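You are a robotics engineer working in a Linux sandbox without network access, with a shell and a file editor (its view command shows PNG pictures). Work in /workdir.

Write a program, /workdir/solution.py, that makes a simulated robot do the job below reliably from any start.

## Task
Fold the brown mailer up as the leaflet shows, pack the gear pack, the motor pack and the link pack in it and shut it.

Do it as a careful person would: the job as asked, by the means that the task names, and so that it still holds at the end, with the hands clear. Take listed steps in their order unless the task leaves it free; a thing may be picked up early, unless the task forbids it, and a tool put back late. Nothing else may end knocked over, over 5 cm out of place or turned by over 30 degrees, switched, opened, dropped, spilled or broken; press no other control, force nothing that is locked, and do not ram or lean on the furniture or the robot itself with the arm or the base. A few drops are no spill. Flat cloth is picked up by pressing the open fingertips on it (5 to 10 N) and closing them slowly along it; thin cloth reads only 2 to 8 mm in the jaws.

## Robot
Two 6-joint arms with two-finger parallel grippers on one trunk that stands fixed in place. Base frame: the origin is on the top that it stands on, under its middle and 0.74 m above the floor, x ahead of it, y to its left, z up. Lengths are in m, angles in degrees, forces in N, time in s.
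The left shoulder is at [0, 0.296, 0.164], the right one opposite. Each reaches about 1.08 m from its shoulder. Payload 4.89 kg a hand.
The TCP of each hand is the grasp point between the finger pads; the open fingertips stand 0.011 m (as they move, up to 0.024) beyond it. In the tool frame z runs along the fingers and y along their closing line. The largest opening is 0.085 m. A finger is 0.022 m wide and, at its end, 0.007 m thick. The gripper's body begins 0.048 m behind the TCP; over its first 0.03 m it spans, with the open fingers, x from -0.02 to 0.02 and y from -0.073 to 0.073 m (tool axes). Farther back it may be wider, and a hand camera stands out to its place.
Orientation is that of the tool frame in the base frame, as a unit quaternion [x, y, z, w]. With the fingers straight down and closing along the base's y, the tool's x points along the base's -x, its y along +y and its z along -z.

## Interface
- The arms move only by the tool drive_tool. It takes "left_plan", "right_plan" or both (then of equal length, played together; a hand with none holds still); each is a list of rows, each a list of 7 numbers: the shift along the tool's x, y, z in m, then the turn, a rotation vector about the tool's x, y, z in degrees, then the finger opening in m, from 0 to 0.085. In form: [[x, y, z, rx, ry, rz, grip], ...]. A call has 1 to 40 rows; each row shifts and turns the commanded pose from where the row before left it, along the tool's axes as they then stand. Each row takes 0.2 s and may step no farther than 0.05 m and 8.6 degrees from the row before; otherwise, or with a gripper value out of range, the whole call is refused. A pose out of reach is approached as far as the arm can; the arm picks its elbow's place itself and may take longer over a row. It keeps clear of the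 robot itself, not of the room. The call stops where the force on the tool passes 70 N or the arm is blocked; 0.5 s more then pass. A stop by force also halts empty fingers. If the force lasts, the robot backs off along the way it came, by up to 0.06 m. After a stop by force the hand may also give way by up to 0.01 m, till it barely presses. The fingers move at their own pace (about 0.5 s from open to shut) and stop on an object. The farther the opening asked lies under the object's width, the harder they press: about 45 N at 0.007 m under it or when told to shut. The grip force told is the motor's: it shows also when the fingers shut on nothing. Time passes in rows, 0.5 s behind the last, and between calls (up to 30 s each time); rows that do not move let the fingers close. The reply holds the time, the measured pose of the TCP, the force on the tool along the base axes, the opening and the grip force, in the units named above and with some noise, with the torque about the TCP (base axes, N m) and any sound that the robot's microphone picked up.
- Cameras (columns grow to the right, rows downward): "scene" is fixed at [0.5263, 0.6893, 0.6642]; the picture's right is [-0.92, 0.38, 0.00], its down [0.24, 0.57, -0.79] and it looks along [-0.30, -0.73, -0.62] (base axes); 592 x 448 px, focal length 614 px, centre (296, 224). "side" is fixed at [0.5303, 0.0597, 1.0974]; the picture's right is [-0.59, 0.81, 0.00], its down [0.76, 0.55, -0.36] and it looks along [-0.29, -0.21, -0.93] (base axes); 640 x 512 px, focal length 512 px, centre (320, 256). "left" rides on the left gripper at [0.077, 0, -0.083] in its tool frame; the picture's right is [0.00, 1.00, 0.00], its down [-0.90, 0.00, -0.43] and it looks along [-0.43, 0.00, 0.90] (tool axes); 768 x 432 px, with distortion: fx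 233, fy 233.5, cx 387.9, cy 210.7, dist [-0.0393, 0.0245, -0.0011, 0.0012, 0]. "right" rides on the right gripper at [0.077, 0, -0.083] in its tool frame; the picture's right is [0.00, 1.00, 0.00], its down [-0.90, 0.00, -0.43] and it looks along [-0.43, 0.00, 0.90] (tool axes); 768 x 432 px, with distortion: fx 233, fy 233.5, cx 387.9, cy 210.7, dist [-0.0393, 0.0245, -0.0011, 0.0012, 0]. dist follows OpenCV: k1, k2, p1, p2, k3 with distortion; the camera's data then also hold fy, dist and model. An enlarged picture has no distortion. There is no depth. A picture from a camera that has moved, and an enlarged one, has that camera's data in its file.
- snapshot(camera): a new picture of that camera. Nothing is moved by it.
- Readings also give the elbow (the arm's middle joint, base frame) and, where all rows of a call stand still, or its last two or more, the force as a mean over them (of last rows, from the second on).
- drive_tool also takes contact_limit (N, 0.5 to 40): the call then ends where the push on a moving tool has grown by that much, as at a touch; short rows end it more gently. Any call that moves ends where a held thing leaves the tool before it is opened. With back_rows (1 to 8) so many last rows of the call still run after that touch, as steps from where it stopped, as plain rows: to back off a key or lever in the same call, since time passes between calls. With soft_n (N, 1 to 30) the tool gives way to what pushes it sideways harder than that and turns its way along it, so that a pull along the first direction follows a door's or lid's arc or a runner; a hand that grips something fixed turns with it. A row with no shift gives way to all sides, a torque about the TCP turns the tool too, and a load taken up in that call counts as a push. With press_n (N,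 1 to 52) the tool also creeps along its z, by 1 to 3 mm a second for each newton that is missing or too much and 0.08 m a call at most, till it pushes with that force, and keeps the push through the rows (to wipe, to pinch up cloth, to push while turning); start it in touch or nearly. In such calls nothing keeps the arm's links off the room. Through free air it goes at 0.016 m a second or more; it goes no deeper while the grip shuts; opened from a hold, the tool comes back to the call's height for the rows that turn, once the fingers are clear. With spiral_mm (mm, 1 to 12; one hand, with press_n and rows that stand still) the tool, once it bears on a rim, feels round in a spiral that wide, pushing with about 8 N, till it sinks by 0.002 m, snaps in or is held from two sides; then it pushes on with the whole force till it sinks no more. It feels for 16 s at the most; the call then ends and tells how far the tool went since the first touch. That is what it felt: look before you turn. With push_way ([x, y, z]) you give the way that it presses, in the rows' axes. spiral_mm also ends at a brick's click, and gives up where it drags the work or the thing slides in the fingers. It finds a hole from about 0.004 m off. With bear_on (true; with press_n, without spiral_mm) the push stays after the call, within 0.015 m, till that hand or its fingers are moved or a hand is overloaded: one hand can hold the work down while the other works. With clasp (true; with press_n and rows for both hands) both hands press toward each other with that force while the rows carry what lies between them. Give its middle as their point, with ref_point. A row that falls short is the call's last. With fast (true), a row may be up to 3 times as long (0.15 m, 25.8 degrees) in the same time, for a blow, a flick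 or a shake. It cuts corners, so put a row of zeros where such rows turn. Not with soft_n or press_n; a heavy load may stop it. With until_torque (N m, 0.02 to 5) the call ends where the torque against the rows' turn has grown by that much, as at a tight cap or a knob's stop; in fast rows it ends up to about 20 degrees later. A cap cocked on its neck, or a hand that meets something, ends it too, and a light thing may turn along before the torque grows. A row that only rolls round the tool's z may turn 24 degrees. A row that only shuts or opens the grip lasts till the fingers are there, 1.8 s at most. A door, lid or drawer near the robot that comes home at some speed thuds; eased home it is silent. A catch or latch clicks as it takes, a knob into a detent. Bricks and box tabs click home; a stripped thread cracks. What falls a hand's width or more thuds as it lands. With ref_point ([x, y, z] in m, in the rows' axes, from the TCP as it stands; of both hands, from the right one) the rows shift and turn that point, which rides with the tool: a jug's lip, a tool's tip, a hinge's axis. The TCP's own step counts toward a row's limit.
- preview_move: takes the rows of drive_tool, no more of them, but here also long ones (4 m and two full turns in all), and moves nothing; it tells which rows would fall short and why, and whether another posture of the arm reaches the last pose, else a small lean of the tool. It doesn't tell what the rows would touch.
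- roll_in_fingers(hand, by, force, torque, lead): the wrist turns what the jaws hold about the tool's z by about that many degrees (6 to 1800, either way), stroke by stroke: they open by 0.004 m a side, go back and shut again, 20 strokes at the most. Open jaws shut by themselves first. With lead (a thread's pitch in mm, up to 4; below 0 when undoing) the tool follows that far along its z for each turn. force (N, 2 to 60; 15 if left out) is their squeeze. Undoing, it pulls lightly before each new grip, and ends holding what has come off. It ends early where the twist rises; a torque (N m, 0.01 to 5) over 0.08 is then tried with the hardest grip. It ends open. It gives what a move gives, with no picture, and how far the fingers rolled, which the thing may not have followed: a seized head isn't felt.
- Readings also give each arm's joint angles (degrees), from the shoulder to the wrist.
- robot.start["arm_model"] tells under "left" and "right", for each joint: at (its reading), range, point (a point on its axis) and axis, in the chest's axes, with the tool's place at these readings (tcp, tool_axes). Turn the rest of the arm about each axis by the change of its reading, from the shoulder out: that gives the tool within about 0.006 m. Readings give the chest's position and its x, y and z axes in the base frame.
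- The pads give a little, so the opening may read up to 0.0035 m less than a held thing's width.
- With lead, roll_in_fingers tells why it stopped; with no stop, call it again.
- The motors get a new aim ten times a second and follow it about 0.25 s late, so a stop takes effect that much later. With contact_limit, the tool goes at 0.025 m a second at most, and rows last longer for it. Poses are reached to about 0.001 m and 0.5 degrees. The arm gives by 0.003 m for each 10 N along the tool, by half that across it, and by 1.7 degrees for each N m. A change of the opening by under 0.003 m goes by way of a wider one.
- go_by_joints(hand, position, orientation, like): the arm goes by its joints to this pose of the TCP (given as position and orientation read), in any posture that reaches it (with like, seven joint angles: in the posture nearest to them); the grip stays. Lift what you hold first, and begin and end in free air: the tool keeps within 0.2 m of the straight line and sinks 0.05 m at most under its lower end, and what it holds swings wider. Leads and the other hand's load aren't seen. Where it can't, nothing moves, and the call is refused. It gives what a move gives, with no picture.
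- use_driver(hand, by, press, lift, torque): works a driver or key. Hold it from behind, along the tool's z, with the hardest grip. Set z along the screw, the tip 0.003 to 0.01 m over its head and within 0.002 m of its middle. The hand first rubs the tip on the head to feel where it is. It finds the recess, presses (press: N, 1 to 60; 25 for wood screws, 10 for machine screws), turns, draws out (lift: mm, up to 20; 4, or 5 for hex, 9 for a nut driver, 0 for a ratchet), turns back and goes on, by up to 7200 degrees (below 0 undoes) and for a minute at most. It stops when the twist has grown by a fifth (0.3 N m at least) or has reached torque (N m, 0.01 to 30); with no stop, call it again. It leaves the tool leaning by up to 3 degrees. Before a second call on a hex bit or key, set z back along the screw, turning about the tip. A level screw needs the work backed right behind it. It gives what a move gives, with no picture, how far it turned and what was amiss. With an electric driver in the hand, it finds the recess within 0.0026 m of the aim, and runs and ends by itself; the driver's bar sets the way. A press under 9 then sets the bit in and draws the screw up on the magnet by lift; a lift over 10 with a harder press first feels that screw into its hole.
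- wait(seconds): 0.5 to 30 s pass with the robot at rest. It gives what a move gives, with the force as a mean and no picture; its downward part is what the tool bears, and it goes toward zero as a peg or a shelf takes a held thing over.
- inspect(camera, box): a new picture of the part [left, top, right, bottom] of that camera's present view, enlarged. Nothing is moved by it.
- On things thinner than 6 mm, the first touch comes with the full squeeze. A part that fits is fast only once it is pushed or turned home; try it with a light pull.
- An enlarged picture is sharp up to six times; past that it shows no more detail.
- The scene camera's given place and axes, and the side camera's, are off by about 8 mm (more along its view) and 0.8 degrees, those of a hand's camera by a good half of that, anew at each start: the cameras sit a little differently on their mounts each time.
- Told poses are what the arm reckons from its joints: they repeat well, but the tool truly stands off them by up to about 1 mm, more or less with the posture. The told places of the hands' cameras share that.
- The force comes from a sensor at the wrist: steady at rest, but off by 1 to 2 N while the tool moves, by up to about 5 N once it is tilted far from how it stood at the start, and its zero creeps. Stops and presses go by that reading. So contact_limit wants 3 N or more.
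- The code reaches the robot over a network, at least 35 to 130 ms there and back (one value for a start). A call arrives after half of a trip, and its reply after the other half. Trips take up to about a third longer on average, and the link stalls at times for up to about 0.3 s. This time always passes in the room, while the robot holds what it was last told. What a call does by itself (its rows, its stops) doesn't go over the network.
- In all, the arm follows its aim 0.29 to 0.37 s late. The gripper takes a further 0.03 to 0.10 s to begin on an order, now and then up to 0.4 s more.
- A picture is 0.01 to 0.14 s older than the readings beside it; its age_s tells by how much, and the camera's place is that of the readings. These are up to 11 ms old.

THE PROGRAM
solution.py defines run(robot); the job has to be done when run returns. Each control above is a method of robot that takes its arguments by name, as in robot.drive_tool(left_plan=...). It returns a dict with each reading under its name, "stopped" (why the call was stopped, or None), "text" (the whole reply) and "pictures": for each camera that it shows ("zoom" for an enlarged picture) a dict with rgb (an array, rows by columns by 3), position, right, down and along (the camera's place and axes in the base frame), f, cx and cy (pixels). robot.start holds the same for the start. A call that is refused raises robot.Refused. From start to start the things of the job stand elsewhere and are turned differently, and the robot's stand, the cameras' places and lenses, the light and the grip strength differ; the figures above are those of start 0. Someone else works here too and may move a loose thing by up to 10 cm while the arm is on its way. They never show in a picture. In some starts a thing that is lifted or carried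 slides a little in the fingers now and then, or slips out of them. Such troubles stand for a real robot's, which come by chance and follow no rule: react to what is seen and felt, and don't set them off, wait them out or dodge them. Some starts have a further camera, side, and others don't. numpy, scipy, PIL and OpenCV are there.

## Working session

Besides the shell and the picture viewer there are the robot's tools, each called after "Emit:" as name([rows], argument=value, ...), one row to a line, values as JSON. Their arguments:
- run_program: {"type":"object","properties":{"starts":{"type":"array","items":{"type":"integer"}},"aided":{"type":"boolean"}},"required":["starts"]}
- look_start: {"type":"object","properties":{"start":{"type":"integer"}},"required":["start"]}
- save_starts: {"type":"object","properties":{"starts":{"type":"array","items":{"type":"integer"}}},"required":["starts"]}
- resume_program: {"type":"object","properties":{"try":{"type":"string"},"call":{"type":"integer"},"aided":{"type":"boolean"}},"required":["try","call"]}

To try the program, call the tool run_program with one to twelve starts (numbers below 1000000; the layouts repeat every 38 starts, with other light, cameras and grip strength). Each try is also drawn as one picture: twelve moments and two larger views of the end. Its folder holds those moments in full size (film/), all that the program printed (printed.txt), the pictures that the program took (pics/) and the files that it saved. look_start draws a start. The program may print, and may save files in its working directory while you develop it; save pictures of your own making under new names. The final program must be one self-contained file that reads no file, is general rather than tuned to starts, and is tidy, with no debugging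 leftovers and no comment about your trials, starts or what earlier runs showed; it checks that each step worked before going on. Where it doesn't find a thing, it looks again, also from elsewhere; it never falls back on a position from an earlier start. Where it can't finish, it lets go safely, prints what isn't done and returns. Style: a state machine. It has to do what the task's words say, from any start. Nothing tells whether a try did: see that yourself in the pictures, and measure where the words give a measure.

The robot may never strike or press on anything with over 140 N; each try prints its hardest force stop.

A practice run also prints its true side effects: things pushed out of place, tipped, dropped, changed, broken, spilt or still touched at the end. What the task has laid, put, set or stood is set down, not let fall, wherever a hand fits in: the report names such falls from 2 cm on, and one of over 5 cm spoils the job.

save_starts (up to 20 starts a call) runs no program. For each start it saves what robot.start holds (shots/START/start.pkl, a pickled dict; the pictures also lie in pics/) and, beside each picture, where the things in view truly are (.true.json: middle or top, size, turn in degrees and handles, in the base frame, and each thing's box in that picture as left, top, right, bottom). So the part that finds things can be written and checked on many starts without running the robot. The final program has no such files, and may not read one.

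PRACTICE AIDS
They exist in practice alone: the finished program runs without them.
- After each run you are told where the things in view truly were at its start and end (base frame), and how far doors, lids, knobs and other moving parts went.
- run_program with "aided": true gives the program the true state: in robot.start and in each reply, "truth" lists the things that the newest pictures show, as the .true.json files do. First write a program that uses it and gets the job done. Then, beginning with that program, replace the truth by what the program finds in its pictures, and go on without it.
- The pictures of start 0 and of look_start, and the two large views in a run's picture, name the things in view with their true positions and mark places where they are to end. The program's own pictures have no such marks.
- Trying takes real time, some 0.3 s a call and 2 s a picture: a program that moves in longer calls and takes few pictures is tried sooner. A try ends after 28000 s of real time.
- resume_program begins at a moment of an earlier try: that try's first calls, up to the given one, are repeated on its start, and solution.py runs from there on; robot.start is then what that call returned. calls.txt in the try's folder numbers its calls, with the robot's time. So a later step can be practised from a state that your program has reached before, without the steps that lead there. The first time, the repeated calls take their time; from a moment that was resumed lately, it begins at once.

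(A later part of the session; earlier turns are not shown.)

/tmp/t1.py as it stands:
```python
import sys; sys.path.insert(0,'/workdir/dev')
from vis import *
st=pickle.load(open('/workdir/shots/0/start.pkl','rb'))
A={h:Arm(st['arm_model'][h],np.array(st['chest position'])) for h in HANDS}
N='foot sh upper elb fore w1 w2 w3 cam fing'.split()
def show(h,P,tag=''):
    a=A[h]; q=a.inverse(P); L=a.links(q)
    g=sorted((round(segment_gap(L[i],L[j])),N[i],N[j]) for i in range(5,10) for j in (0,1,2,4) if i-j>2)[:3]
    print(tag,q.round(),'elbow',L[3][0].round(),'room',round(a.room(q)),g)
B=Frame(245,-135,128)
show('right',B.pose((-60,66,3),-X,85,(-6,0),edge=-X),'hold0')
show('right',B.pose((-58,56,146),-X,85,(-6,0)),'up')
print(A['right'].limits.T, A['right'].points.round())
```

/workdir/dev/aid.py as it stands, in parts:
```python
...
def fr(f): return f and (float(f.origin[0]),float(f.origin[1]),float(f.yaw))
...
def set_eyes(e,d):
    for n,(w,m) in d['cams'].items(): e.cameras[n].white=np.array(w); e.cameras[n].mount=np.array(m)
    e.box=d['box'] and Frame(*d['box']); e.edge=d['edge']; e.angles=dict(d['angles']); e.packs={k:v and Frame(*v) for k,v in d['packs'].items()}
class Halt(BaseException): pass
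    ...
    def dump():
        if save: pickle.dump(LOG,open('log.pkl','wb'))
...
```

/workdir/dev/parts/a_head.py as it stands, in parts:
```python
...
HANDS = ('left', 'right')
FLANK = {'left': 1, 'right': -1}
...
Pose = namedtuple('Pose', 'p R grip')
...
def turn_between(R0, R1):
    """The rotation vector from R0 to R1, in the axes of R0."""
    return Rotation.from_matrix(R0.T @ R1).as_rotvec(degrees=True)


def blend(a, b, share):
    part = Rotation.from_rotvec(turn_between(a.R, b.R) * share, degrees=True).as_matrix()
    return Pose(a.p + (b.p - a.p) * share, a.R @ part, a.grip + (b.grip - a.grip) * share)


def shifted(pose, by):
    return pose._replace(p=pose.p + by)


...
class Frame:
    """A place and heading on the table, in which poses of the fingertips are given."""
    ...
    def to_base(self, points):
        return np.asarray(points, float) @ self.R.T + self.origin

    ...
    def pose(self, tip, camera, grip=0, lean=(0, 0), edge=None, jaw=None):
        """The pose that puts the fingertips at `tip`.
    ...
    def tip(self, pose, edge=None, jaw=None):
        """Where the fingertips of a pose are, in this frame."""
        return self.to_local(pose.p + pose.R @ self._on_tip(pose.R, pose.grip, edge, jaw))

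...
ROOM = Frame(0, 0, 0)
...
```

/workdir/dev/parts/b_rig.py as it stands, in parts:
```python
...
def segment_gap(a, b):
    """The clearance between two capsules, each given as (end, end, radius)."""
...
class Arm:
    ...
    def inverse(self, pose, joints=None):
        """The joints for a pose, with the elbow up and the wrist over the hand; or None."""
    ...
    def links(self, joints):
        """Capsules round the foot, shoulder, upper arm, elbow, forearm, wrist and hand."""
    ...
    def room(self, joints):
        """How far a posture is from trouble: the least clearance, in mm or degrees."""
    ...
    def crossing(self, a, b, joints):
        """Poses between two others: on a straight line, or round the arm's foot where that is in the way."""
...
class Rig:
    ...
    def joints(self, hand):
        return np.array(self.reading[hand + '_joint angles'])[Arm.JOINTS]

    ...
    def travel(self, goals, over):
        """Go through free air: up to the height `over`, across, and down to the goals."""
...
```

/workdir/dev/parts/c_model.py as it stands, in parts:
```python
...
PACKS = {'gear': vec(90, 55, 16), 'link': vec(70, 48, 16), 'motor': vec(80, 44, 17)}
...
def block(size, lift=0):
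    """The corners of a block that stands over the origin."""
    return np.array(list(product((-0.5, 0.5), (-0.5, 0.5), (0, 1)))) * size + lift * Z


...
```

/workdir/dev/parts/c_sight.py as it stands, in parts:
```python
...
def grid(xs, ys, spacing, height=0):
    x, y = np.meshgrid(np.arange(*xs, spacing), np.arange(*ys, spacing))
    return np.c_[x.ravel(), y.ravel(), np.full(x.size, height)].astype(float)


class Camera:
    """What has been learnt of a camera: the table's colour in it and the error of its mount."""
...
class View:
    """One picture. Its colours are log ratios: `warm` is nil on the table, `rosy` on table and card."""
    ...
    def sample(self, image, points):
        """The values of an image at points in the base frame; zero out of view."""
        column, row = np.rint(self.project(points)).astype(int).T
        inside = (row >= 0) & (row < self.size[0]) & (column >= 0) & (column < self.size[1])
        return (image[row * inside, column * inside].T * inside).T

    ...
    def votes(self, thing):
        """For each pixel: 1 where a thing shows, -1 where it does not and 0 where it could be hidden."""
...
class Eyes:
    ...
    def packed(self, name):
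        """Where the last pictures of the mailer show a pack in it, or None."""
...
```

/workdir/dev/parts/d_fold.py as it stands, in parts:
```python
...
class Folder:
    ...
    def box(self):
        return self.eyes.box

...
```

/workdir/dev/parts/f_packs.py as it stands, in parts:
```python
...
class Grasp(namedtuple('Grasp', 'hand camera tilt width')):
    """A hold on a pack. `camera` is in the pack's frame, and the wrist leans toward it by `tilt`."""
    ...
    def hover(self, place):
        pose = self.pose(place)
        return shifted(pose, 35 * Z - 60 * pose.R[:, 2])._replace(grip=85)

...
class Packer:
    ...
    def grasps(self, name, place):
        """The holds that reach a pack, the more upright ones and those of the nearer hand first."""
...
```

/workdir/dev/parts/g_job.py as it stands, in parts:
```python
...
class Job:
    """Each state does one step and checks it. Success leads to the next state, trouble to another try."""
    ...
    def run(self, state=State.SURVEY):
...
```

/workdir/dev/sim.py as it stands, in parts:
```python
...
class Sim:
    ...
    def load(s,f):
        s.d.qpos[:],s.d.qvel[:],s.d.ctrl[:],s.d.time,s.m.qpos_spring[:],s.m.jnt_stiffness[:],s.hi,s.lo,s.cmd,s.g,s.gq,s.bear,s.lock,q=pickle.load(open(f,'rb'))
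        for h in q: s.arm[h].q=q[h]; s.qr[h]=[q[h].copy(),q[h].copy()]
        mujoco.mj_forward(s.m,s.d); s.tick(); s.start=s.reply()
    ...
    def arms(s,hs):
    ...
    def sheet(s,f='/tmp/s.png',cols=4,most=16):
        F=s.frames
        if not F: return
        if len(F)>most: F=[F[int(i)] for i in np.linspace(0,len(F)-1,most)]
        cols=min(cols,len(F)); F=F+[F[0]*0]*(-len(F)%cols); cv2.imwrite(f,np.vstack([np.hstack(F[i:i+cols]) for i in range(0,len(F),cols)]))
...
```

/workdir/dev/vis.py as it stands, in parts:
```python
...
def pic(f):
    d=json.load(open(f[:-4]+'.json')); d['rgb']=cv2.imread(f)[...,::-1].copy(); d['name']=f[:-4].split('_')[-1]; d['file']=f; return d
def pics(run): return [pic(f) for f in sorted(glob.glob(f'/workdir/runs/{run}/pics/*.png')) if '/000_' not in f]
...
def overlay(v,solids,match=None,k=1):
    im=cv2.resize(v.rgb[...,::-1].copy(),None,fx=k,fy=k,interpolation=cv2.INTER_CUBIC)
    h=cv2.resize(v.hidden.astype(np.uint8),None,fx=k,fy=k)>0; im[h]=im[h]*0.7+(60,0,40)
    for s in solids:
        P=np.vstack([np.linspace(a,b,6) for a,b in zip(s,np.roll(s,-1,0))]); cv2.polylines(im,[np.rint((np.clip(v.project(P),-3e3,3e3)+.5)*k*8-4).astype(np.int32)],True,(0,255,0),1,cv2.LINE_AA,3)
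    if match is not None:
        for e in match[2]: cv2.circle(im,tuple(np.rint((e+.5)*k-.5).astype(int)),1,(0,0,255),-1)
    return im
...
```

View /workdir/start0/pics/000_side.png

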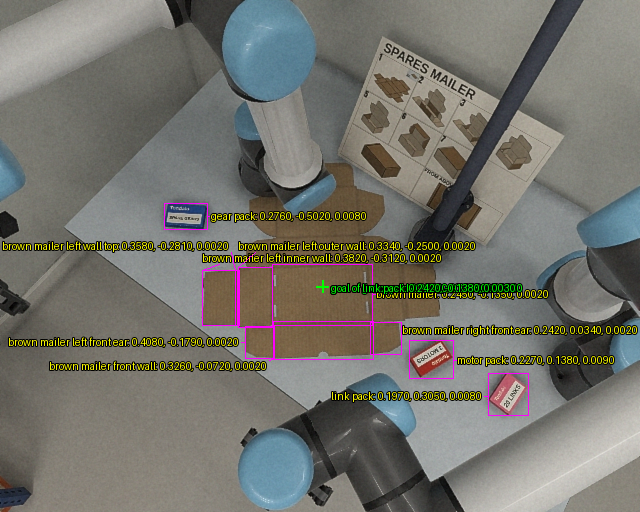

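```bash
cd /workdir && cat > /tmp/t2.py <<'E'
exec(open('/tmp/t1.py').read().split("B=Frame")[0])
exec(open('/workdir/dev/aid.py').read())
class R: pass
def job(run,state,k=0):
    s=int(run.split('start')[1]); r=R(); r.start=pickle.load(open(f'/workdir/shots/{s%38}/start.pkl','rb')); J=Job(r)
    L=pickle.load(open(f'/workdir/runs/{run}/log.pkl','rb')); m=[m for m in L['states'] if m['state']==state][k]; set_eyes(J.eyes,m['eyes']); return J,L
if __name__=='__main__':
  for run in('025_start6','025_start34','025_start19'):
    J,L=job(run,'GEAR'); pl=J.eyes.packs['gear']; print(run,fr(pl),J.eyes.edge)
    for g in list(J.packer.grasps('gear',pl))[:6]:
        print(g); show(g.hand,g.pose(pl),'   pose'); show(g.hand,g.hover(pl),'   hover')
  J,L=job('025_start6','GEAR'); pl=J.eyes.packs['gear']; g=next(J.packer.grasps('gear',pl)); print(J.eyes.box.tip(g.hover(pl)))
  J,L=job('025_start19','GEAR',1); print(fr(J.eyes.packs['gear']))
  v=View(pic('/workdir/start0/pics/000_side.png'),Camera())
  for px in((540,222),(330,68),(65,227),(470,511)):
    d=v.axes.T@np.r_[(np.array(px)-v.centre)/v.focal,1]; print(px,v.position-d*v.position[2]/d[2])
E
python3 /tmp/t2.py
```

```text
025_start6 (234.04545454545453, -441.4, 90.98221336308141) 464.0
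Grasp(hand='right', camera=array([-1., -0., -0.]), tilt=30, width=np.float64(55.0))
   pose [ -76.  -26.  158.  103.   83. -169.] elbow [ 163. -200.  545.] room 31 [(32, 'w3', 'sh'), (39, 'w2', 'upper'), (42, 'w3', 'upper')]
   hover [ -78.  -33.  146.   83.   84. -170.] elbow [ 160. -159.  519.] room 30 [(38, 'fing', 'sh'), (51, 'fing', 'upper'), (55, 'w3', 'sh')]
Grasp(hand='right', camera=array([1., 0., 0.]), tilt=-60, width=np.float64(55.0))
   pose [-80.   8. 147.  96.  83.   4.] elbow [ 221. -454.  585.] room 33 [(33, 'cam', 'sh'), (44, 'cam', 'upper'), (73, 'fing', 'foot')]
   hover [-82.   2. 137.  79.  84.   4.] elbow [ 213. -412.  589.] room 74 [(77, 'w3', 'fore'), (82, 'cam', 'sh'), (87, 'cam', 'upper')]
025_start34 (227.1504424778761, -368.646017699115, 107.54446659229647) 414.0
025_start19 (261.40776699029124, -407.0611650485437, 72.45553340770353) 464.0
Grasp(hand='right', camera=array([-1., -0., -0.]), tilt=-30, width=np.float64(55.0))
   pose [  1.  -8. 157. 138. 118. -69.] elbow [  -5. -268.  585.] room 35 [(40, 'w2', 'upper'), (49, 'w2', 'sh'), (56, 'cam', 'fore')]
   hover [  7. -22. 145. 110. 117. -62.] elbow [-114. -287.  559.] room 54 [(54, 'cam', 'fore'), (67, 'w3', 'fore'), (113, 'w2', 'upper')]
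Grasp(hand='right', camera=array([1., 0., 0.]), tilt=30, width=np.float64(55.0))
   pose [  1.  -9. 157. 138. 118. 111.] elbow [  -5. -268.  585.] room 35 [(40, 'w2', 'upper'), (49, 'w2', 'sh'), (57, 'w1', 'foot')]
   hover [  7. -22. 145. 110. 117. 118.] elbow [-114. -288.  559.] room 58 [(67, 'w3', 'fore'), (113, 'w2', 'upper'), (114, 'fing', 'sh')]
Grasp(hand='right', camera=array([-1., -0., -0.]), tilt=-40, width=np.float64(55.0))
   pose [  9.  -1. 152. 132. 125. -57.] elbow [  33. -269.  589.] room 37 [(37, 'cam', 'fore'), (60, 'w3', 'fore'), (67, 'w2', 'upper')]
   hover [ 15. -11. 141. 105. 123. -50.] elbow [ -61. -294.  581.] room 40 [(40, 'cam', 'fore'), (62, 'w3', 'fore'), (123, 'fing', 'fore')]
Grasp(hand='right', camera=array([1., 0., 0.]), tilt=40, width=np.float64(55.0))
   pose [  9.  -1. 152. 131. 125. 123.] elbow [  33. -269.  589.] room 43 [(60, 'w3', 'fore'), (67, 'w2', 'upper'), (79, 'w2', 'sh')]
   hover [ 15. -11. 141. 105. 123. 130.] elbow [ -61. -294.  581.] room 62 [(62, 'w3', 'fore'), (123, 'fing', 'fore'), (130, 'fing', 'foot')]
Grasp(hand='left', camera=array([-1., -0., -0.]), tilt=-20, width=np.float64(55.0))
   pose [ 63.  51.  70. 136.  76. 137.] elbow [ 75.  55. 429.] room 75 [(75, 'w3', 'fore'), (188, 'cam', 'fore'), (202, 'fing', 'fore')]
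   hover [ 62.  43.  70. 128.  76. 136.] elbow [ 62.  91. 474.] room 75 [(75, 'w3', 'fore'), (189, 'cam', 'fore'), (203, 'fing', 'fore')]
Grasp(hand='left', camera=array([1., 0., 0.]), tilt=20, width=np.float64(55.0))
   pose [ 63.  51.  70. 136.  76. -43.] elbow [ 75.  55. 429.] room 75 [(75, 'w3', 'fore'), (130, 'cam', 'fore'), (202, 'fing', 'fore')]
   hover [ 62.  43.  70. 128.  76. -44.] elbow [ 62.  91. 474.] room 75 [(75, 'w3', 'fore'), (131, 'cam', 'fore'), (203, 'fing', 'fore')]
[470.3 -98.4 102. ]
(345.15172413793107, -66.5, 6.2490129168602415)
(540, 222) [-186.8  182.9    0. ]
(330, 68) [-266.8 -481.1    0. ]
(65, 227) [ 477.3 -715.4    0. ]
(470, 511) [444.  354.7   0. ]
```

```bash
cd /workdir && cat > /tmp/t3.py <<'E'
exec(open('/tmp/t2.py').read().split("if __name__")[0])
J,L=job('025_start6','GEAR'); pl=J.eyes.packs['gear']; g=next(J.packer.grasps('gear',pl))
a=ROOM.pose((299,-185,220),-Y,85); b=g.hover(pl); b=shifted(b,(135-b.p[2])*Z); arm=A['right']; q=arm.inverse(a)
for P in [a,*arm.crossing(a,b,q),b]:
    q=arm.inverse(P,q); Ls=arm.links(q)
    print(J.eyes.box.tip(P._replace(grip=85)).round(),q.round(),'elb',Ls[3][0].round(),sorted((round(segment_gap(Ls[i],Ls[j])),N[i],N[j]) for i in range(5,10) for j in (0,1,2,4) if i-j>2)[:2])
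J,L=job('025_start19','GEAR',1)
ps=pics('025_start19'); print(len(ps),len(L['looks']),[w[0] for w in L['watch']])
k=L['watch'][-4][0]; e=J.eyes
e.views=[View(ps[i],e.cameras[ps[i]['name']],Pose(*L['looks'][i][1])) for i in (k,k+1)]
print(e.packed('gear'))
ims=[]
for v,i in zip(e.views,(k,k+1)):
    v.rgb=ps[i]['rgb']; ims.append(overlay(v,[Frame(344,-61,1).to_base(block(PACKS['gear'],3))[[1,3,7,5]]]))
for v in e.views: ims.append(np.repeat((v.votes('gear').astype(int)*100+120).astype(np.uint8)[...,None],3,2))
sheet(ims)
E
python3 /tmp/t3.py
```

```text
[180. -31. 220.] [ 21. -25. 126. 101.  90. -69.] elb [-160. -340.  551.] [(78, 'w3', 'fore'), (108, 'cam', 'fore')]
[222. -42. 206.] [ 12. -28. 129.  97.  89. -78.] elb [-170. -314.  538.] [(78, 'w3', 'fore'), (114, 'cam', 'fore')]
[264. -52. 193.] [  1. -32. 132.  92.  87. -90.] elb [-171. -272.  523.] [(78, 'w3', 'fore'), (122, 'cam', 'fore')]
[305. -62. 179.] [ -13.  -36.  135.   87.   86. -104.] elb [-152. -215.  507.] [(77, 'w3', 'fore'), (102, 'fing', 'sh')]
[347. -72. 166.] [ -29.  -40.  138.   82.   85. -121.] elb [-103. -155.  492.] [(70, 'fing', 'sh'), (77, 'w3', 'fore')]
[388. -81. 152.] [ -46.  -41.  140.   78.   85. -138.] elb [ -22. -113.  486.] [(47, 'fing', 'sh'), (59, 'fing', 'upper')]
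[429. -90. 139.] [ -63.  -40.  142.   77.   85. -155.] elb [  74. -109.  492.] [(37, 'fing', 'sh'), (50, 'fing', 'upper')]
[470. -98. 126.] [ -78.  -35.  143.   78.   84. -170.] elb [ 157. -148.  511.] [(41, 'fing', 'sh'), (53, 'fing', 'upper')]
35 35 [6, 8, 10, 11, 12, 14, 16, 18, 20, 22, 25, 29, 31, 33]
None
```

View /tmp/a.png

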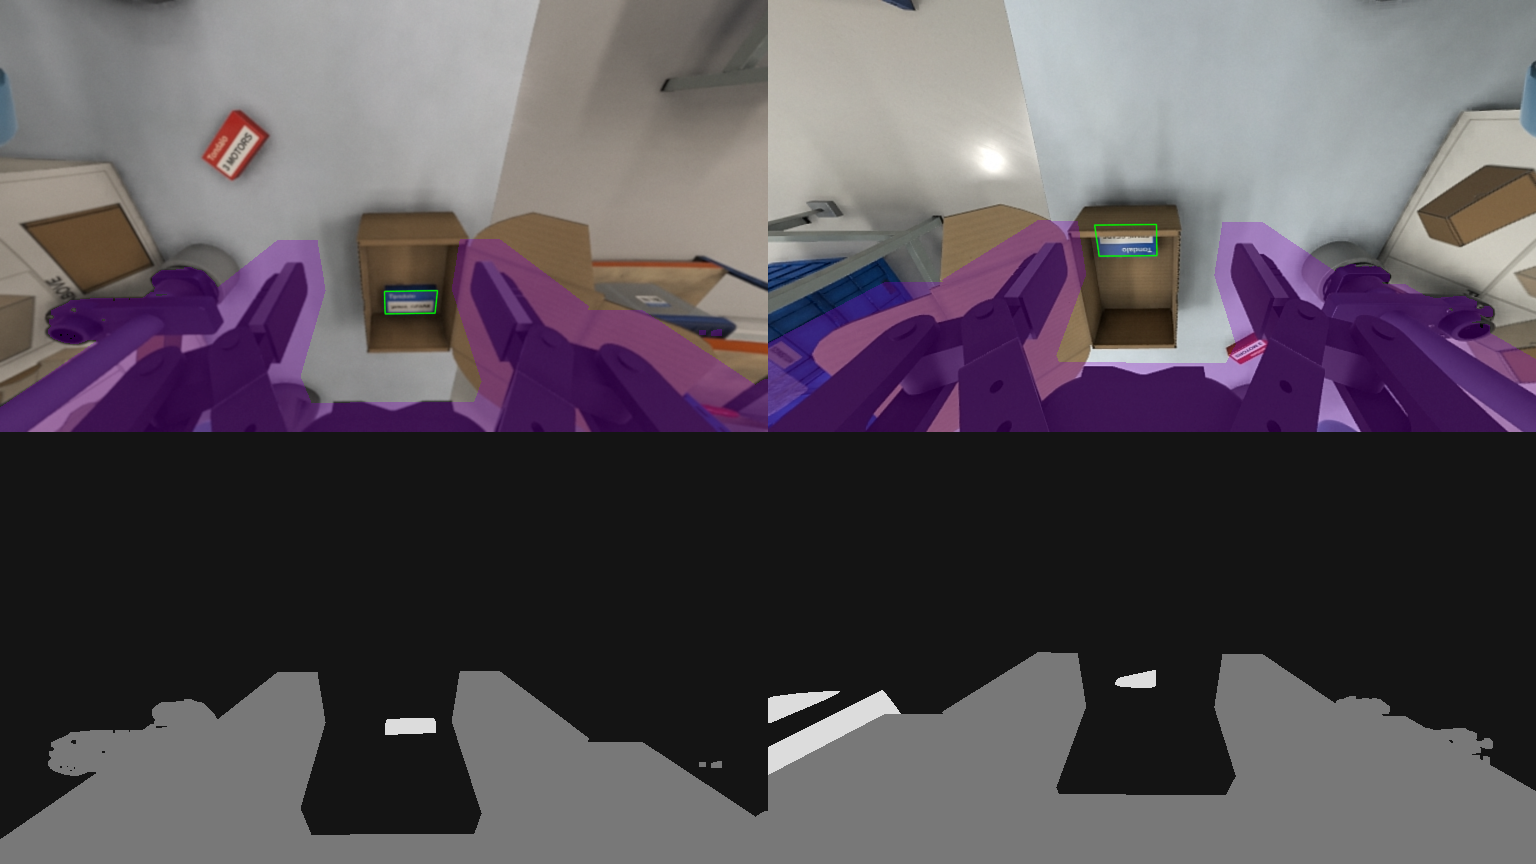

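```bash
cd /workdir && cat > /tmp/t4.py <<'E'
exec(open('/tmp/t2.py').read().split("if __name__")[0])
J,L=job('025_start19','GEAR',1); ps=pics('025_start19'); k=L['watch'][-4][0]; e=J.eyes
for i in (k,k+1):
    v=View(ps[i],e.cameras[ps[i]['name']],Pose(*L['looks'][i][1])); P=Frame(344,-61,1).to_base([(25,y,19) for y in range(-40,45,5)])
    print((v.sample(v.warm,P)*100).round()); print((v.sample(v.rosy,P)*100).round()); print(v.sample(ps[i]['rgb'][...,2],P))
ims=[]; have=[]
for s in range(38):
    f=glob.glob(f'/workdir/shots/{s}/pics/*side.png')
    if f: have.append(s)
print(have)
for s in have[:12]:
    p=pic(glob.glob(f'/workdir/shots/{s}/pics/*side.png')[0]); v=View(p,Camera())
    G=grid((-500,600),(-900,900),4); im=v.sample(p['rgb'],G).reshape(-1,275,3)[...,::-1].copy()
    for x in(-300,-200): im[::6,(x+500)//4]=(0,0,255)
    cv2.putText(im,str(s),(5,20),0,.7,(0,255,255),2); ims.append(im)
sheet(ims,6)
E
python3 /tmp/t4.py
```

```text
[  61.   54.    4.  -12.    8.   16.   20.   17.    5.  -40. -102. -102.  -95.  -85.  -95.  -95.  -36.]
[ 1.  2. 11.  6.  2.  1.  0.  0.  1.  2. -7. -8. -4. -2. -3. -0. 10.]
[ 21  20  32  69 111 113  71  92 131 101  95 100 103  91  56  42  34]
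[ 54.  55.  55.  56.  60.  55.  49.  19.  11.  -6. -56. -57. -56. -51.  15.  51.  53.]
[-2. -1. -2. -1. -0.  1.  1.  1.  0.  2.  3.  3.  4.  4.  6.  1.  1.]
[ 44  47  47  46  39  85  90  91 167 174 138 141 143 141  73  53  56]
[0, 1, 2, 3, 4, 5, 6, 7, 8, 9, 10, 11, 12, 13, 14, 15, 16, 17, 18, 19, 20, 21, 22, 23, 24, 25, 26, 27, 28, 29, 30, 31, 32, 33, 34, 35, 36, 37]
```

View /tmp/a.png

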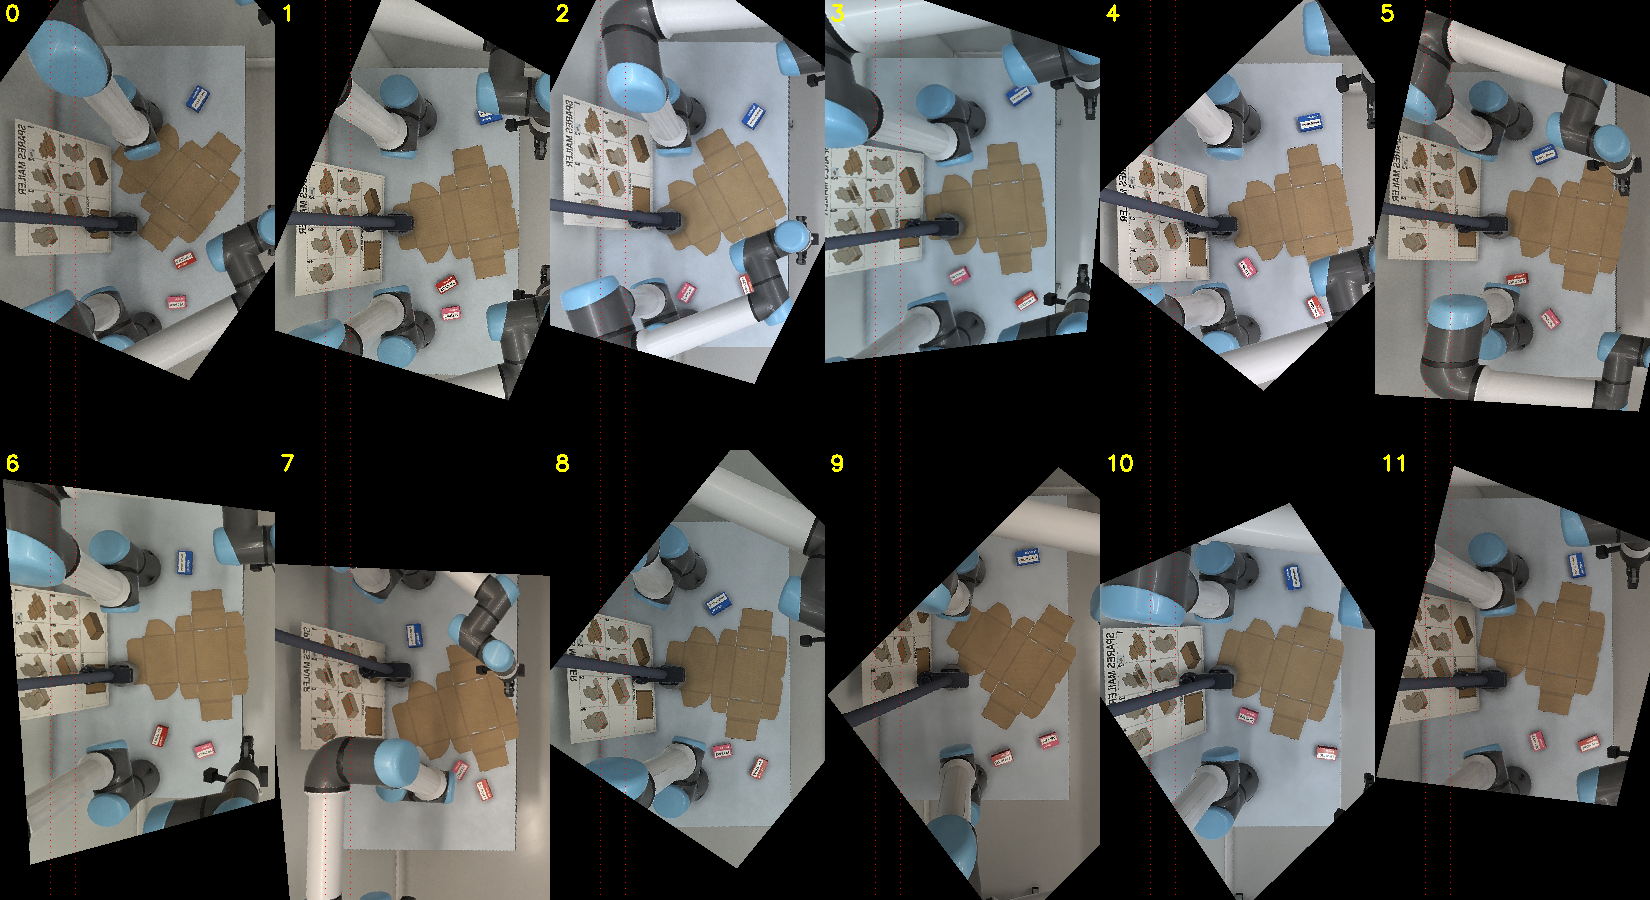

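```bash
cd /workdir && cat > dev/e5.py <<'E'
def run(robot):
    J=Job(robot); rig=J.rig; rng=np.random.default_rng(0); OUT=[]
    rig.travel({h:ROOM.pose((540,FLANK[h]*420,320),-X,85) for h in HANDS},300)
    for h in ('right','left'):
        rig.travel({h:ROOM.pose((299,FLANK[h]*185,220),FLANK[h]*Y,85)},220); arm=rig.arms[h]; n=0
        while n<130:
            pl=Frame(rng.uniform(20,330),FLANK[h]*rng.uniform(100,560),rng.uniform(0,360)); g=Grasp(h,X,rng.choice(range(-60,61,10)),55.)
            if n==0 and h=='right': pl=Frame(234,-441,91); g=Grasp(h,-X,30,55.)
            b=g.hover(pl); c=shifted(b,max(135-b.p[2],0)*Z)
            if not 15<min(arm.room(arm.inverse(P)) for P in(c,b,g.pose(pl)))<55: continue
            a=rig.aim[h]; way=[*arm.crossing(a,c,rig.joints(h)),c,b,blend(b,g.pose(pl),.5),g.pose(pl)]; n+=1
            rows=[[float(x) for x in (*u.R.T@(v.p-u.p)/1000,*turn_between(u.R,v.R),.085)] for u,v in zip([a,*way],way)]
            try: r=robot.preview_move(**{h+'_plan':rows})
            except robot.Refused as ex: r={'text':'REFUSED '+str(ex)}
            OUT.append((h,[tuple(P) for P in [a,*way]],{k:v for k,v in r.items() if k!='pictures'}))
        rig.travel({h:ROOM.pose((540,FLANK[h]*420,320),-X,85)},300)
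    pickle.dump(OUT,open('prev.pkl','wb'))
E
dev/build dev/e5.py
```

```text
1652 solution.py
```

Emit:
run_program(starts=[6], aided=true)

```text
start 6: the program ran to its end; ended at 53 s after 265 calls; force stops 0; side effects: none; picture: runs/026_start6/film.png
truly, at the start (base frame, m): brown mailer middle [0.34, -0.075, 0.002], turned 85.0 degrees; gear pack middle [0.234, -0.441, 0.008], turned -88.0 degrees; brown mailer inside top [0.336, -0.074, 0.003], turned 85.0 degrees; motor pack middle [0.138, 0.247, 0.009], turned -72.0 degrees; link pack middle [0.317, 0.303, 0.008], turned 161.0 degrees; brown mailer left front ear middle [0.43, -0.218, 0.002], turned to -0.0 degrees (shut 90.0, open 0.0); brown mailer right front ear middle [0.454, 0.051, 0.002], turned to -0.0 degrees (shut 90.0, open 0.0); brown mailer right inner wall middle [0.361, 0.149, 0.002], turned to 0.0 degrees (shut 90.0, open 0.0); brown mailer front wall middle [0.443, -0.084, 0.002], turned to 0.0 degrees (shut 90.0, open 0.0); brown mailer right wall top middle [0.357, 0.109, 0.002], turned to 0.0 degrees (shut 90.0, open 0.0); brown mailer left inner wall middle [0.32, -0.298, 0.002], turned to 0.0 degrees (shut 90.0, open 0.0); brown mailer left wall top middle [0.324, -0.259, 0.002], turned to 0.0 degrees (shut 90.0, open 0.0); brown mailer left outer wall middle [0.328, -0.219, 0.002], turned to 0.0 degrees (shut 90.0, open 0.0); brown mailer right outer wall middle [0.353, 0.07, 0.002], turned to -0.0 degrees (shut 90.0, open 0.0)
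truly, at the end (base frame, m): brown mailer middle [0.34, -0.075, 0.002], turned 85.0 degrees; gear pack middle [0.234, -0.441, 0.008], turned -88.0 degrees; brown mailer inside top [0.336, -0.074, 0.003], turned 85.0 degrees; motor pack middle [0.138, 0.247, 0.009], turned -72.0 degrees; link pack middle [0.317, 0.303, 0.008], turned 161.0 degrees; brown mailer left front ear middle [0.43, -0.218, 0.002], turned to -0.0 degrees (shut 90.0, open 0.0); brown mailer left inner wall middle [0.32, -0.298, 0.002], turned to 0.0 degrees (shut 90.0, open 0.0); brown mailer left wall top middle [0.324, -0.259, 0.002], turned to 0.0 degrees (shut 90.0, open 0.0); brown mailer left outer wall middle [0.328, -0.219, 0.002], turned to 0.0 degrees (shut 90.0, open 0.0)
truly, parts that move: brown mailer left front ear turns from 90 (shut) to 0 (open) degrees: -0 at the start, -0 to -0 on the way, -0 at the end; brown mailer right front ear turns from 90 (shut) to 0 (open) degrees: -0 at the start, -0 to -0 on the way, -0 at the end; brown mailer right inner wall turns from 90 (shut) to 0 (open) degrees: 0 at the start, 0 to 0 on the way, 0 at the end; brown mailer front wall turns from 90 (shut) to 0 (open) degrees: 0 at the start, 0 to 0 on the way, 0 at the end; brown mailer right wall top turns from 90 (shut) to 0 (open) degrees: 0 at the start, 0 to 0 on the way, 0 at the end; brown mailer left inner wall turns from 90 (shut) to 0 (open) degrees: 0 at the start, 0 to 0 on the way, 0 at the end; brown mailer left wall top turns from 90 (shut) to 0 (open) degrees: 0 at the start, 0 to 0 on the way, 0 at the end; brown mailer left outer wall turns from 90 (shut) to 0 (open) degrees: 0 at the start, 0 to 0 on the way, 0 at the end
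```

```bash
cd /workdir && python3 - <<'E'
import pickle,re,collections
O=pickle.load(open('runs/026_start6/prev.pkl','rb'))
print(O[0][2]); print(O[1][2])
C=collections.Counter(re.sub(r'-?[\d.]+','#',o[2]['text'])[:260] for o in O)
for k,v in C.most_common(12): print(v,k)
E
```

```text
{'stopped': None, 'text': "right hand would fall short: row 5, 6, 7, 8, 9, 10 (row 5: the arm would meet the robot's body; short by 0.033 m and 5.0 degrees; no clear posture reaches the last pose from here; it does with the tool turned by [-11.0, 9.0, 5.0] degrees about the base axes)", 'right hand would fall short': "row 5, 6, 7, 8, 9, 10 (row 5: the arm would meet the robot's body; short by 0.033 m and 5.0 degrees; no clear posture reaches the last pose from here; it does with the tool turned by [-11.0, 9.0, 5.0] degrees about the base axes)", 'truth': [{'name': 'brown mailer', 'centre': [0.34, -0.075, 0.002], 'size': [0.216, 0.133, 0.003], 'yaw': 85.0, 'tilt': 0, 'foot_top_z': [0.0, 0.003]}, {'name': 'gear pack', 'centre': [0.234, -0.441, 0.008], 'size': [0.09, 0.055, 0.016], 'yaw': -88.0, 'tilt': 0, 'foot_top_z': [0.0, 0.016]}, {'name': 'brown mailer inside', 'top': [0.336, -0.074, 0.003], 'size': [0.172, 0.106], 'yaw': 85.0}, {'name': 'motor pack', 'centre': [0.138, 0.247, 0.009], 'size': [0.08, 0.044, 0.017], 'yaw': -72.0, 'tilt': 0, 'foot_top_z': [0.0, 0.017]}, {'name': 'link pack', 'centre': [0.317, 0.303, 0.008], 'size': [0.07, 0.048, 0.016], 'yaw': 161.0, 'tilt': 0, 'foot_top_z': [0.0, 0.016]}, {'name': 'brown mailer left outer wall', 'centre': [0.328, -0.219, 0.002], 'moves': 'turns', 'axis': [-1.0, 0.09, 0.0], 'pivot': [0.331, -0.183, 0.002], 'now': 0.0, 'shut_open': [90.0, 0.0]}, {'name': 'brown mailer left back ear', 'centre': [0.227, -0.2, 0.002], 'handles': [[0.229, -0.225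, 0.002]], 'moves': 'turns', 'axis': [-1.0, 0.09, 0.0], 'pivot': [0.228, -0.17, 0.002], 'now': 0.0, 'shut_open': [90.0, 0.0]}, {'name': 'brown mailer left wall top', 'centre': [0.324, -0.259, 0.002], 'moves': 'turns', 'axis': [-1.0, 0.09, 0.0], 'pivot': [0.324, -0.255, 0.002], 'now': 0.0, 'shut_open': [90.0, 0.0]}, {'name': 'brown mailer left inner wall', 'centre': [0.32, -0.298, 0.002], 'handles': [[0.318, -0.326, 0.002]], 'moves': 'turns', 'axis': [-1.0, 0.09, 0.0], 'pivot': [0.324, -0.262, 0.002], 'now': 0.0, 'shut_open': [90.0, 0.0]}, {'name': 'brown mailer back wall', 'centre': [0.238, -0.065, 0.002], 'moves': 'turns', 'axis': [0.09, 1.0, 0.0], 'pivot': [0.274, -0.069, 0.002], 'now': -0.0, 'shut_open': [90.0, 0.0]}, {'name': 'brown mailer left front ear', 'centre': [0.43, -0.218, 0.002], 'handles': [[0.424, -0.242, 0.002]], 'moves': 'turns', 'axis': [-1.0, 0.09, 0.0], 'pivot': [0.434, -0.188, 0.002], 'now': -0.0, 'shut_open': [90.0, 0.0]}, {'name': 'brown mailer left lid wing', 'centre': [0.125, -0.18, 0.002], 'handles': [[0.109, -0.208, 0.002]], 'moves': 'turns', 'axis': [-1.0, 0.09, 0.0], 'pivot': [0.13, -0.153, 0.002], 'now': 0.0, 'shut_open': [90.0, 0.0]}, {'name': 'brown mailer front wall', 'centre': [0.443, -0.084, 0.002], 'moves': 'turns', 'axis': [-0.09, -1.0, 0.0], 'pivot': [0.407, -0.081, 0.002], 'now': 0.0, 'shut_open': [90.0, 0.0]}, {'name': 'brown mailer lid', 'centre': [0.137, -0.056, 0.002], 'moves': 'turns', 'axis': [0.09, 1.0, 0.0], 'pivot': [0.202, -0.062, 0.002], 'now': -0.0, 'shut_open': [90.0, 0.0]}, {'name': 'brown mailer right back ear', 'centre': [0.251, 0.069, 0.002], 'handles': [[0.257, 0.093, 0.002]], 'moves': 'turns', 'axis': [1.0, -0.09, 0.0], 'pivot': [0.247, 0.039, 0.002], 'now': 0.0, 'shut_open': [90.0, 0.0]}, {'name': 'brown mailer right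 outer wall', 'centre': [0.353, 0.07, 0.002], 'moves': 'turns', 'axis': [1.0, -0.09, 0.0], 'pivot': [0.35, 0.033, 0.002], 'now': -0.0, 'shut_open': [90.0, 0.0]}]}
{'stopped': None, 'text': 'every row is in reach', 'every row is in reach': '', 'truth': [{'name': 'brown mailer', 'centre': [0.34, -0.075, 0.002], 'size': [0.216, 0.133, 0.003], 'yaw': 85.0, 'tilt': 0, 'foot_top_z': [0.0, 0.003]}, {'name': 'gear pack', 'centre': [0.234, -0.441, 0.008], 'size': [0.09, 0.055, 0.016], 'yaw': -88.0, 'tilt': 0, 'foot_top_z': [0.0, 0.016]}, {'name': 'brown mailer inside', 'top': [0.336, -0.074, 0.003], 'size': [0.172, 0.106], 'yaw': 85.0}, {'name': 'motor pack', 'centre': [0.138, 0.247, 0.009], 'size': [0.08, 0.044, 0.017], 'yaw': -72.0, 'tilt': 0, 'foot_top_z': [0.0, 0.017]}, {'name': 'link pack', 'centre': [0.317, 0.303, 0.008], 'size': [0.07, 0.048, 0.016], 'yaw': 161.0, 'tilt': 0, 'foot_top_z': [0.0, 0.016]}, {'name': 'brown mailer left outer wall', 'centre': [0.328, -0.219, 0.002], 'moves': 'turns', 'axis': [-1.0, 0.09, 0.0], 'pivot': [0.331, -0.183, 0.002], 'now': 0.0, 'shut_open': [90.0, 0.0]}, {'name': 'brown mailer left back ear', 'centre': [0.227, -0.2, 0.002], 'handles': [[0.229, -0.225, 0.002]], 'moves': 'turns', 'axis': [-1.0, 0.09, 0.0], 'pivot': [0.228, -0.17, 0.002], 'now': 0.0, 'shut_open': [90.0, 0.0]}, {'name': 'brown mailer left wall top', 'centre': [0.324, -0.259, 0.002], 'moves': 'turns', 'axis': [-1.0, 0.09, 0.0], 'pivot': [0.324, -0.255, 0.002], 'now': 0.0, 'shut_open': [90.0, 0.0]}, {'name': 'brown mailer left inner wall', 'centre': [0.32, -0.298, 0.002], 'handles': [[0.318, -0.326, 0.002]], 'moves': 'turns', 'axis': [-1.0, 0.09, 0.0], 'pivot': [0.324, -0.262, 0.002], 'now': 0.0, 'shut_open': [90.0, 0.0]}, {'name': 'brown mailer back wall', 'centre': [0.238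, -0.065, 0.002], 'moves': 'turns', 'axis': [0.09, 1.0, 0.0], 'pivot': [0.274, -0.069, 0.002], 'now': -0.0, 'shut_open': [90.0, 0.0]}, {'name': 'brown mailer left front ear', 'centre': [0.43, -0.218, 0.002], 'handles': [[0.424, -0.242, 0.002]], 'moves': 'turns', 'axis': [-1.0, 0.09, 0.0], 'pivot': [0.434, -0.188, 0.002], 'now': -0.0, 'shut_open': [90.0, 0.0]}, {'name': 'brown mailer left lid wing', 'centre': [0.125, -0.18, 0.002], 'handles': [[0.109, -0.208, 0.002]], 'moves': 'turns', 'axis': [-1.0, 0.09, 0.0], 'pivot': [0.13, -0.153, 0.002], 'now': 0.0, 'shut_open': [90.0, 0.0]}, {'name': 'brown mailer front wall', 'centre': [0.443, -0.084, 0.002], 'moves': 'turns', 'axis': [-0.09, -1.0, 0.0], 'pivot': [0.407, -0.081, 0.002], 'now': 0.0, 'shut_open': [90.0, 0.0]}, {'name': 'brown mailer lid', 'centre': [0.137, -0.056, 0.002], 'moves': 'turns', 'axis': [0.09, 1.0, 0.0], 'pivot': [0.202, -0.062, 0.002], 'now': -0.0, 'shut_open': [90.0, 0.0]}, {'name': 'brown mailer right back ear', 'centre': [0.251, 0.069, 0.002], 'handles': [[0.257, 0.093, 0.002]], 'moves': 'turns', 'axis': [1.0, -0.09, 0.0], 'pivot': [0.247, 0.039, 0.002], 'now': 0.0, 'shut_open': [90.0, 0.0]}, {'name': 'brown mailer right outer wall', 'centre': [0.353, 0.07, 0.002], 'moves': 'turns', 'axis': [1.0, -0.09, 0.0], 'pivot': [0.35, 0.033, 0.002], 'now': -0.0, 'shut_open': [90.0, 0.0]}]}
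208 every row is in reach
9 left hand would fall short: row # (row #: the arm would meet the robot's body; short by # m and # degrees; no clear posture reaches the last pose from here; it does with the tool turned by [#, #, #] degrees about the base axes)
6 right hand would fall short: row # (row #: the arm would meet the robot's body; short by # m and # degrees; no clear posture reaches the last pose from here; it does with the tool turned by [#, #, #] degrees about the base axes)
3 left hand would fall short: row # (row #: the arm would meet the robot's body; short by # m and # degrees; another posture of the arm reaches the last pose)
3 left hand would fall short: row #, # (row #: the arm would meet the robot's body; short by # m and # degrees; no clear posture reaches the last pose from here)
2 right hand would fall short: row #, #, #, #, #, # (row #: the arm would meet the robot's body; short by # m and # degrees; no clear posture reaches the last pose from here; it does with the tool turned by [#, #, #] degrees about the base axes)
2 right hand would fall short: row #, # (row #: the arm would meet the robot's body; short by # m and # degrees; no clear posture reaches the last pose from here; it does with the tool turned by [#, #, #] degrees about the base axes)
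2 left hand would fall short: row #, #, #, #, #, # (row #: the arm would meet the robot's body; short by # m and # degrees; no clear posture reaches the last pose from here; it does with the tool turned by [#, #, #] degrees about the base axes)
2 left hand would fall short: row #, #, #, #, #, # (row #: the arm would meet the robot's body; short by # m and # degrees; no clear posture reaches the last pose from here)
1 right hand would fall short: row #, #, # (row #: the arm would meet the robot's body; short by # m and # degrees; another posture of the arm reaches the last pose)
1 right hand would fall short: row # (row #: the arm would meet the robot's body; short by # m and # degrees; another posture of the arm reaches the last pose)
1 right hand would fall short: row #, #, # (row #: joint # at its end (# is at the shoulder); short by # m and # degrees; another posture of the arm reaches the last pose)
```

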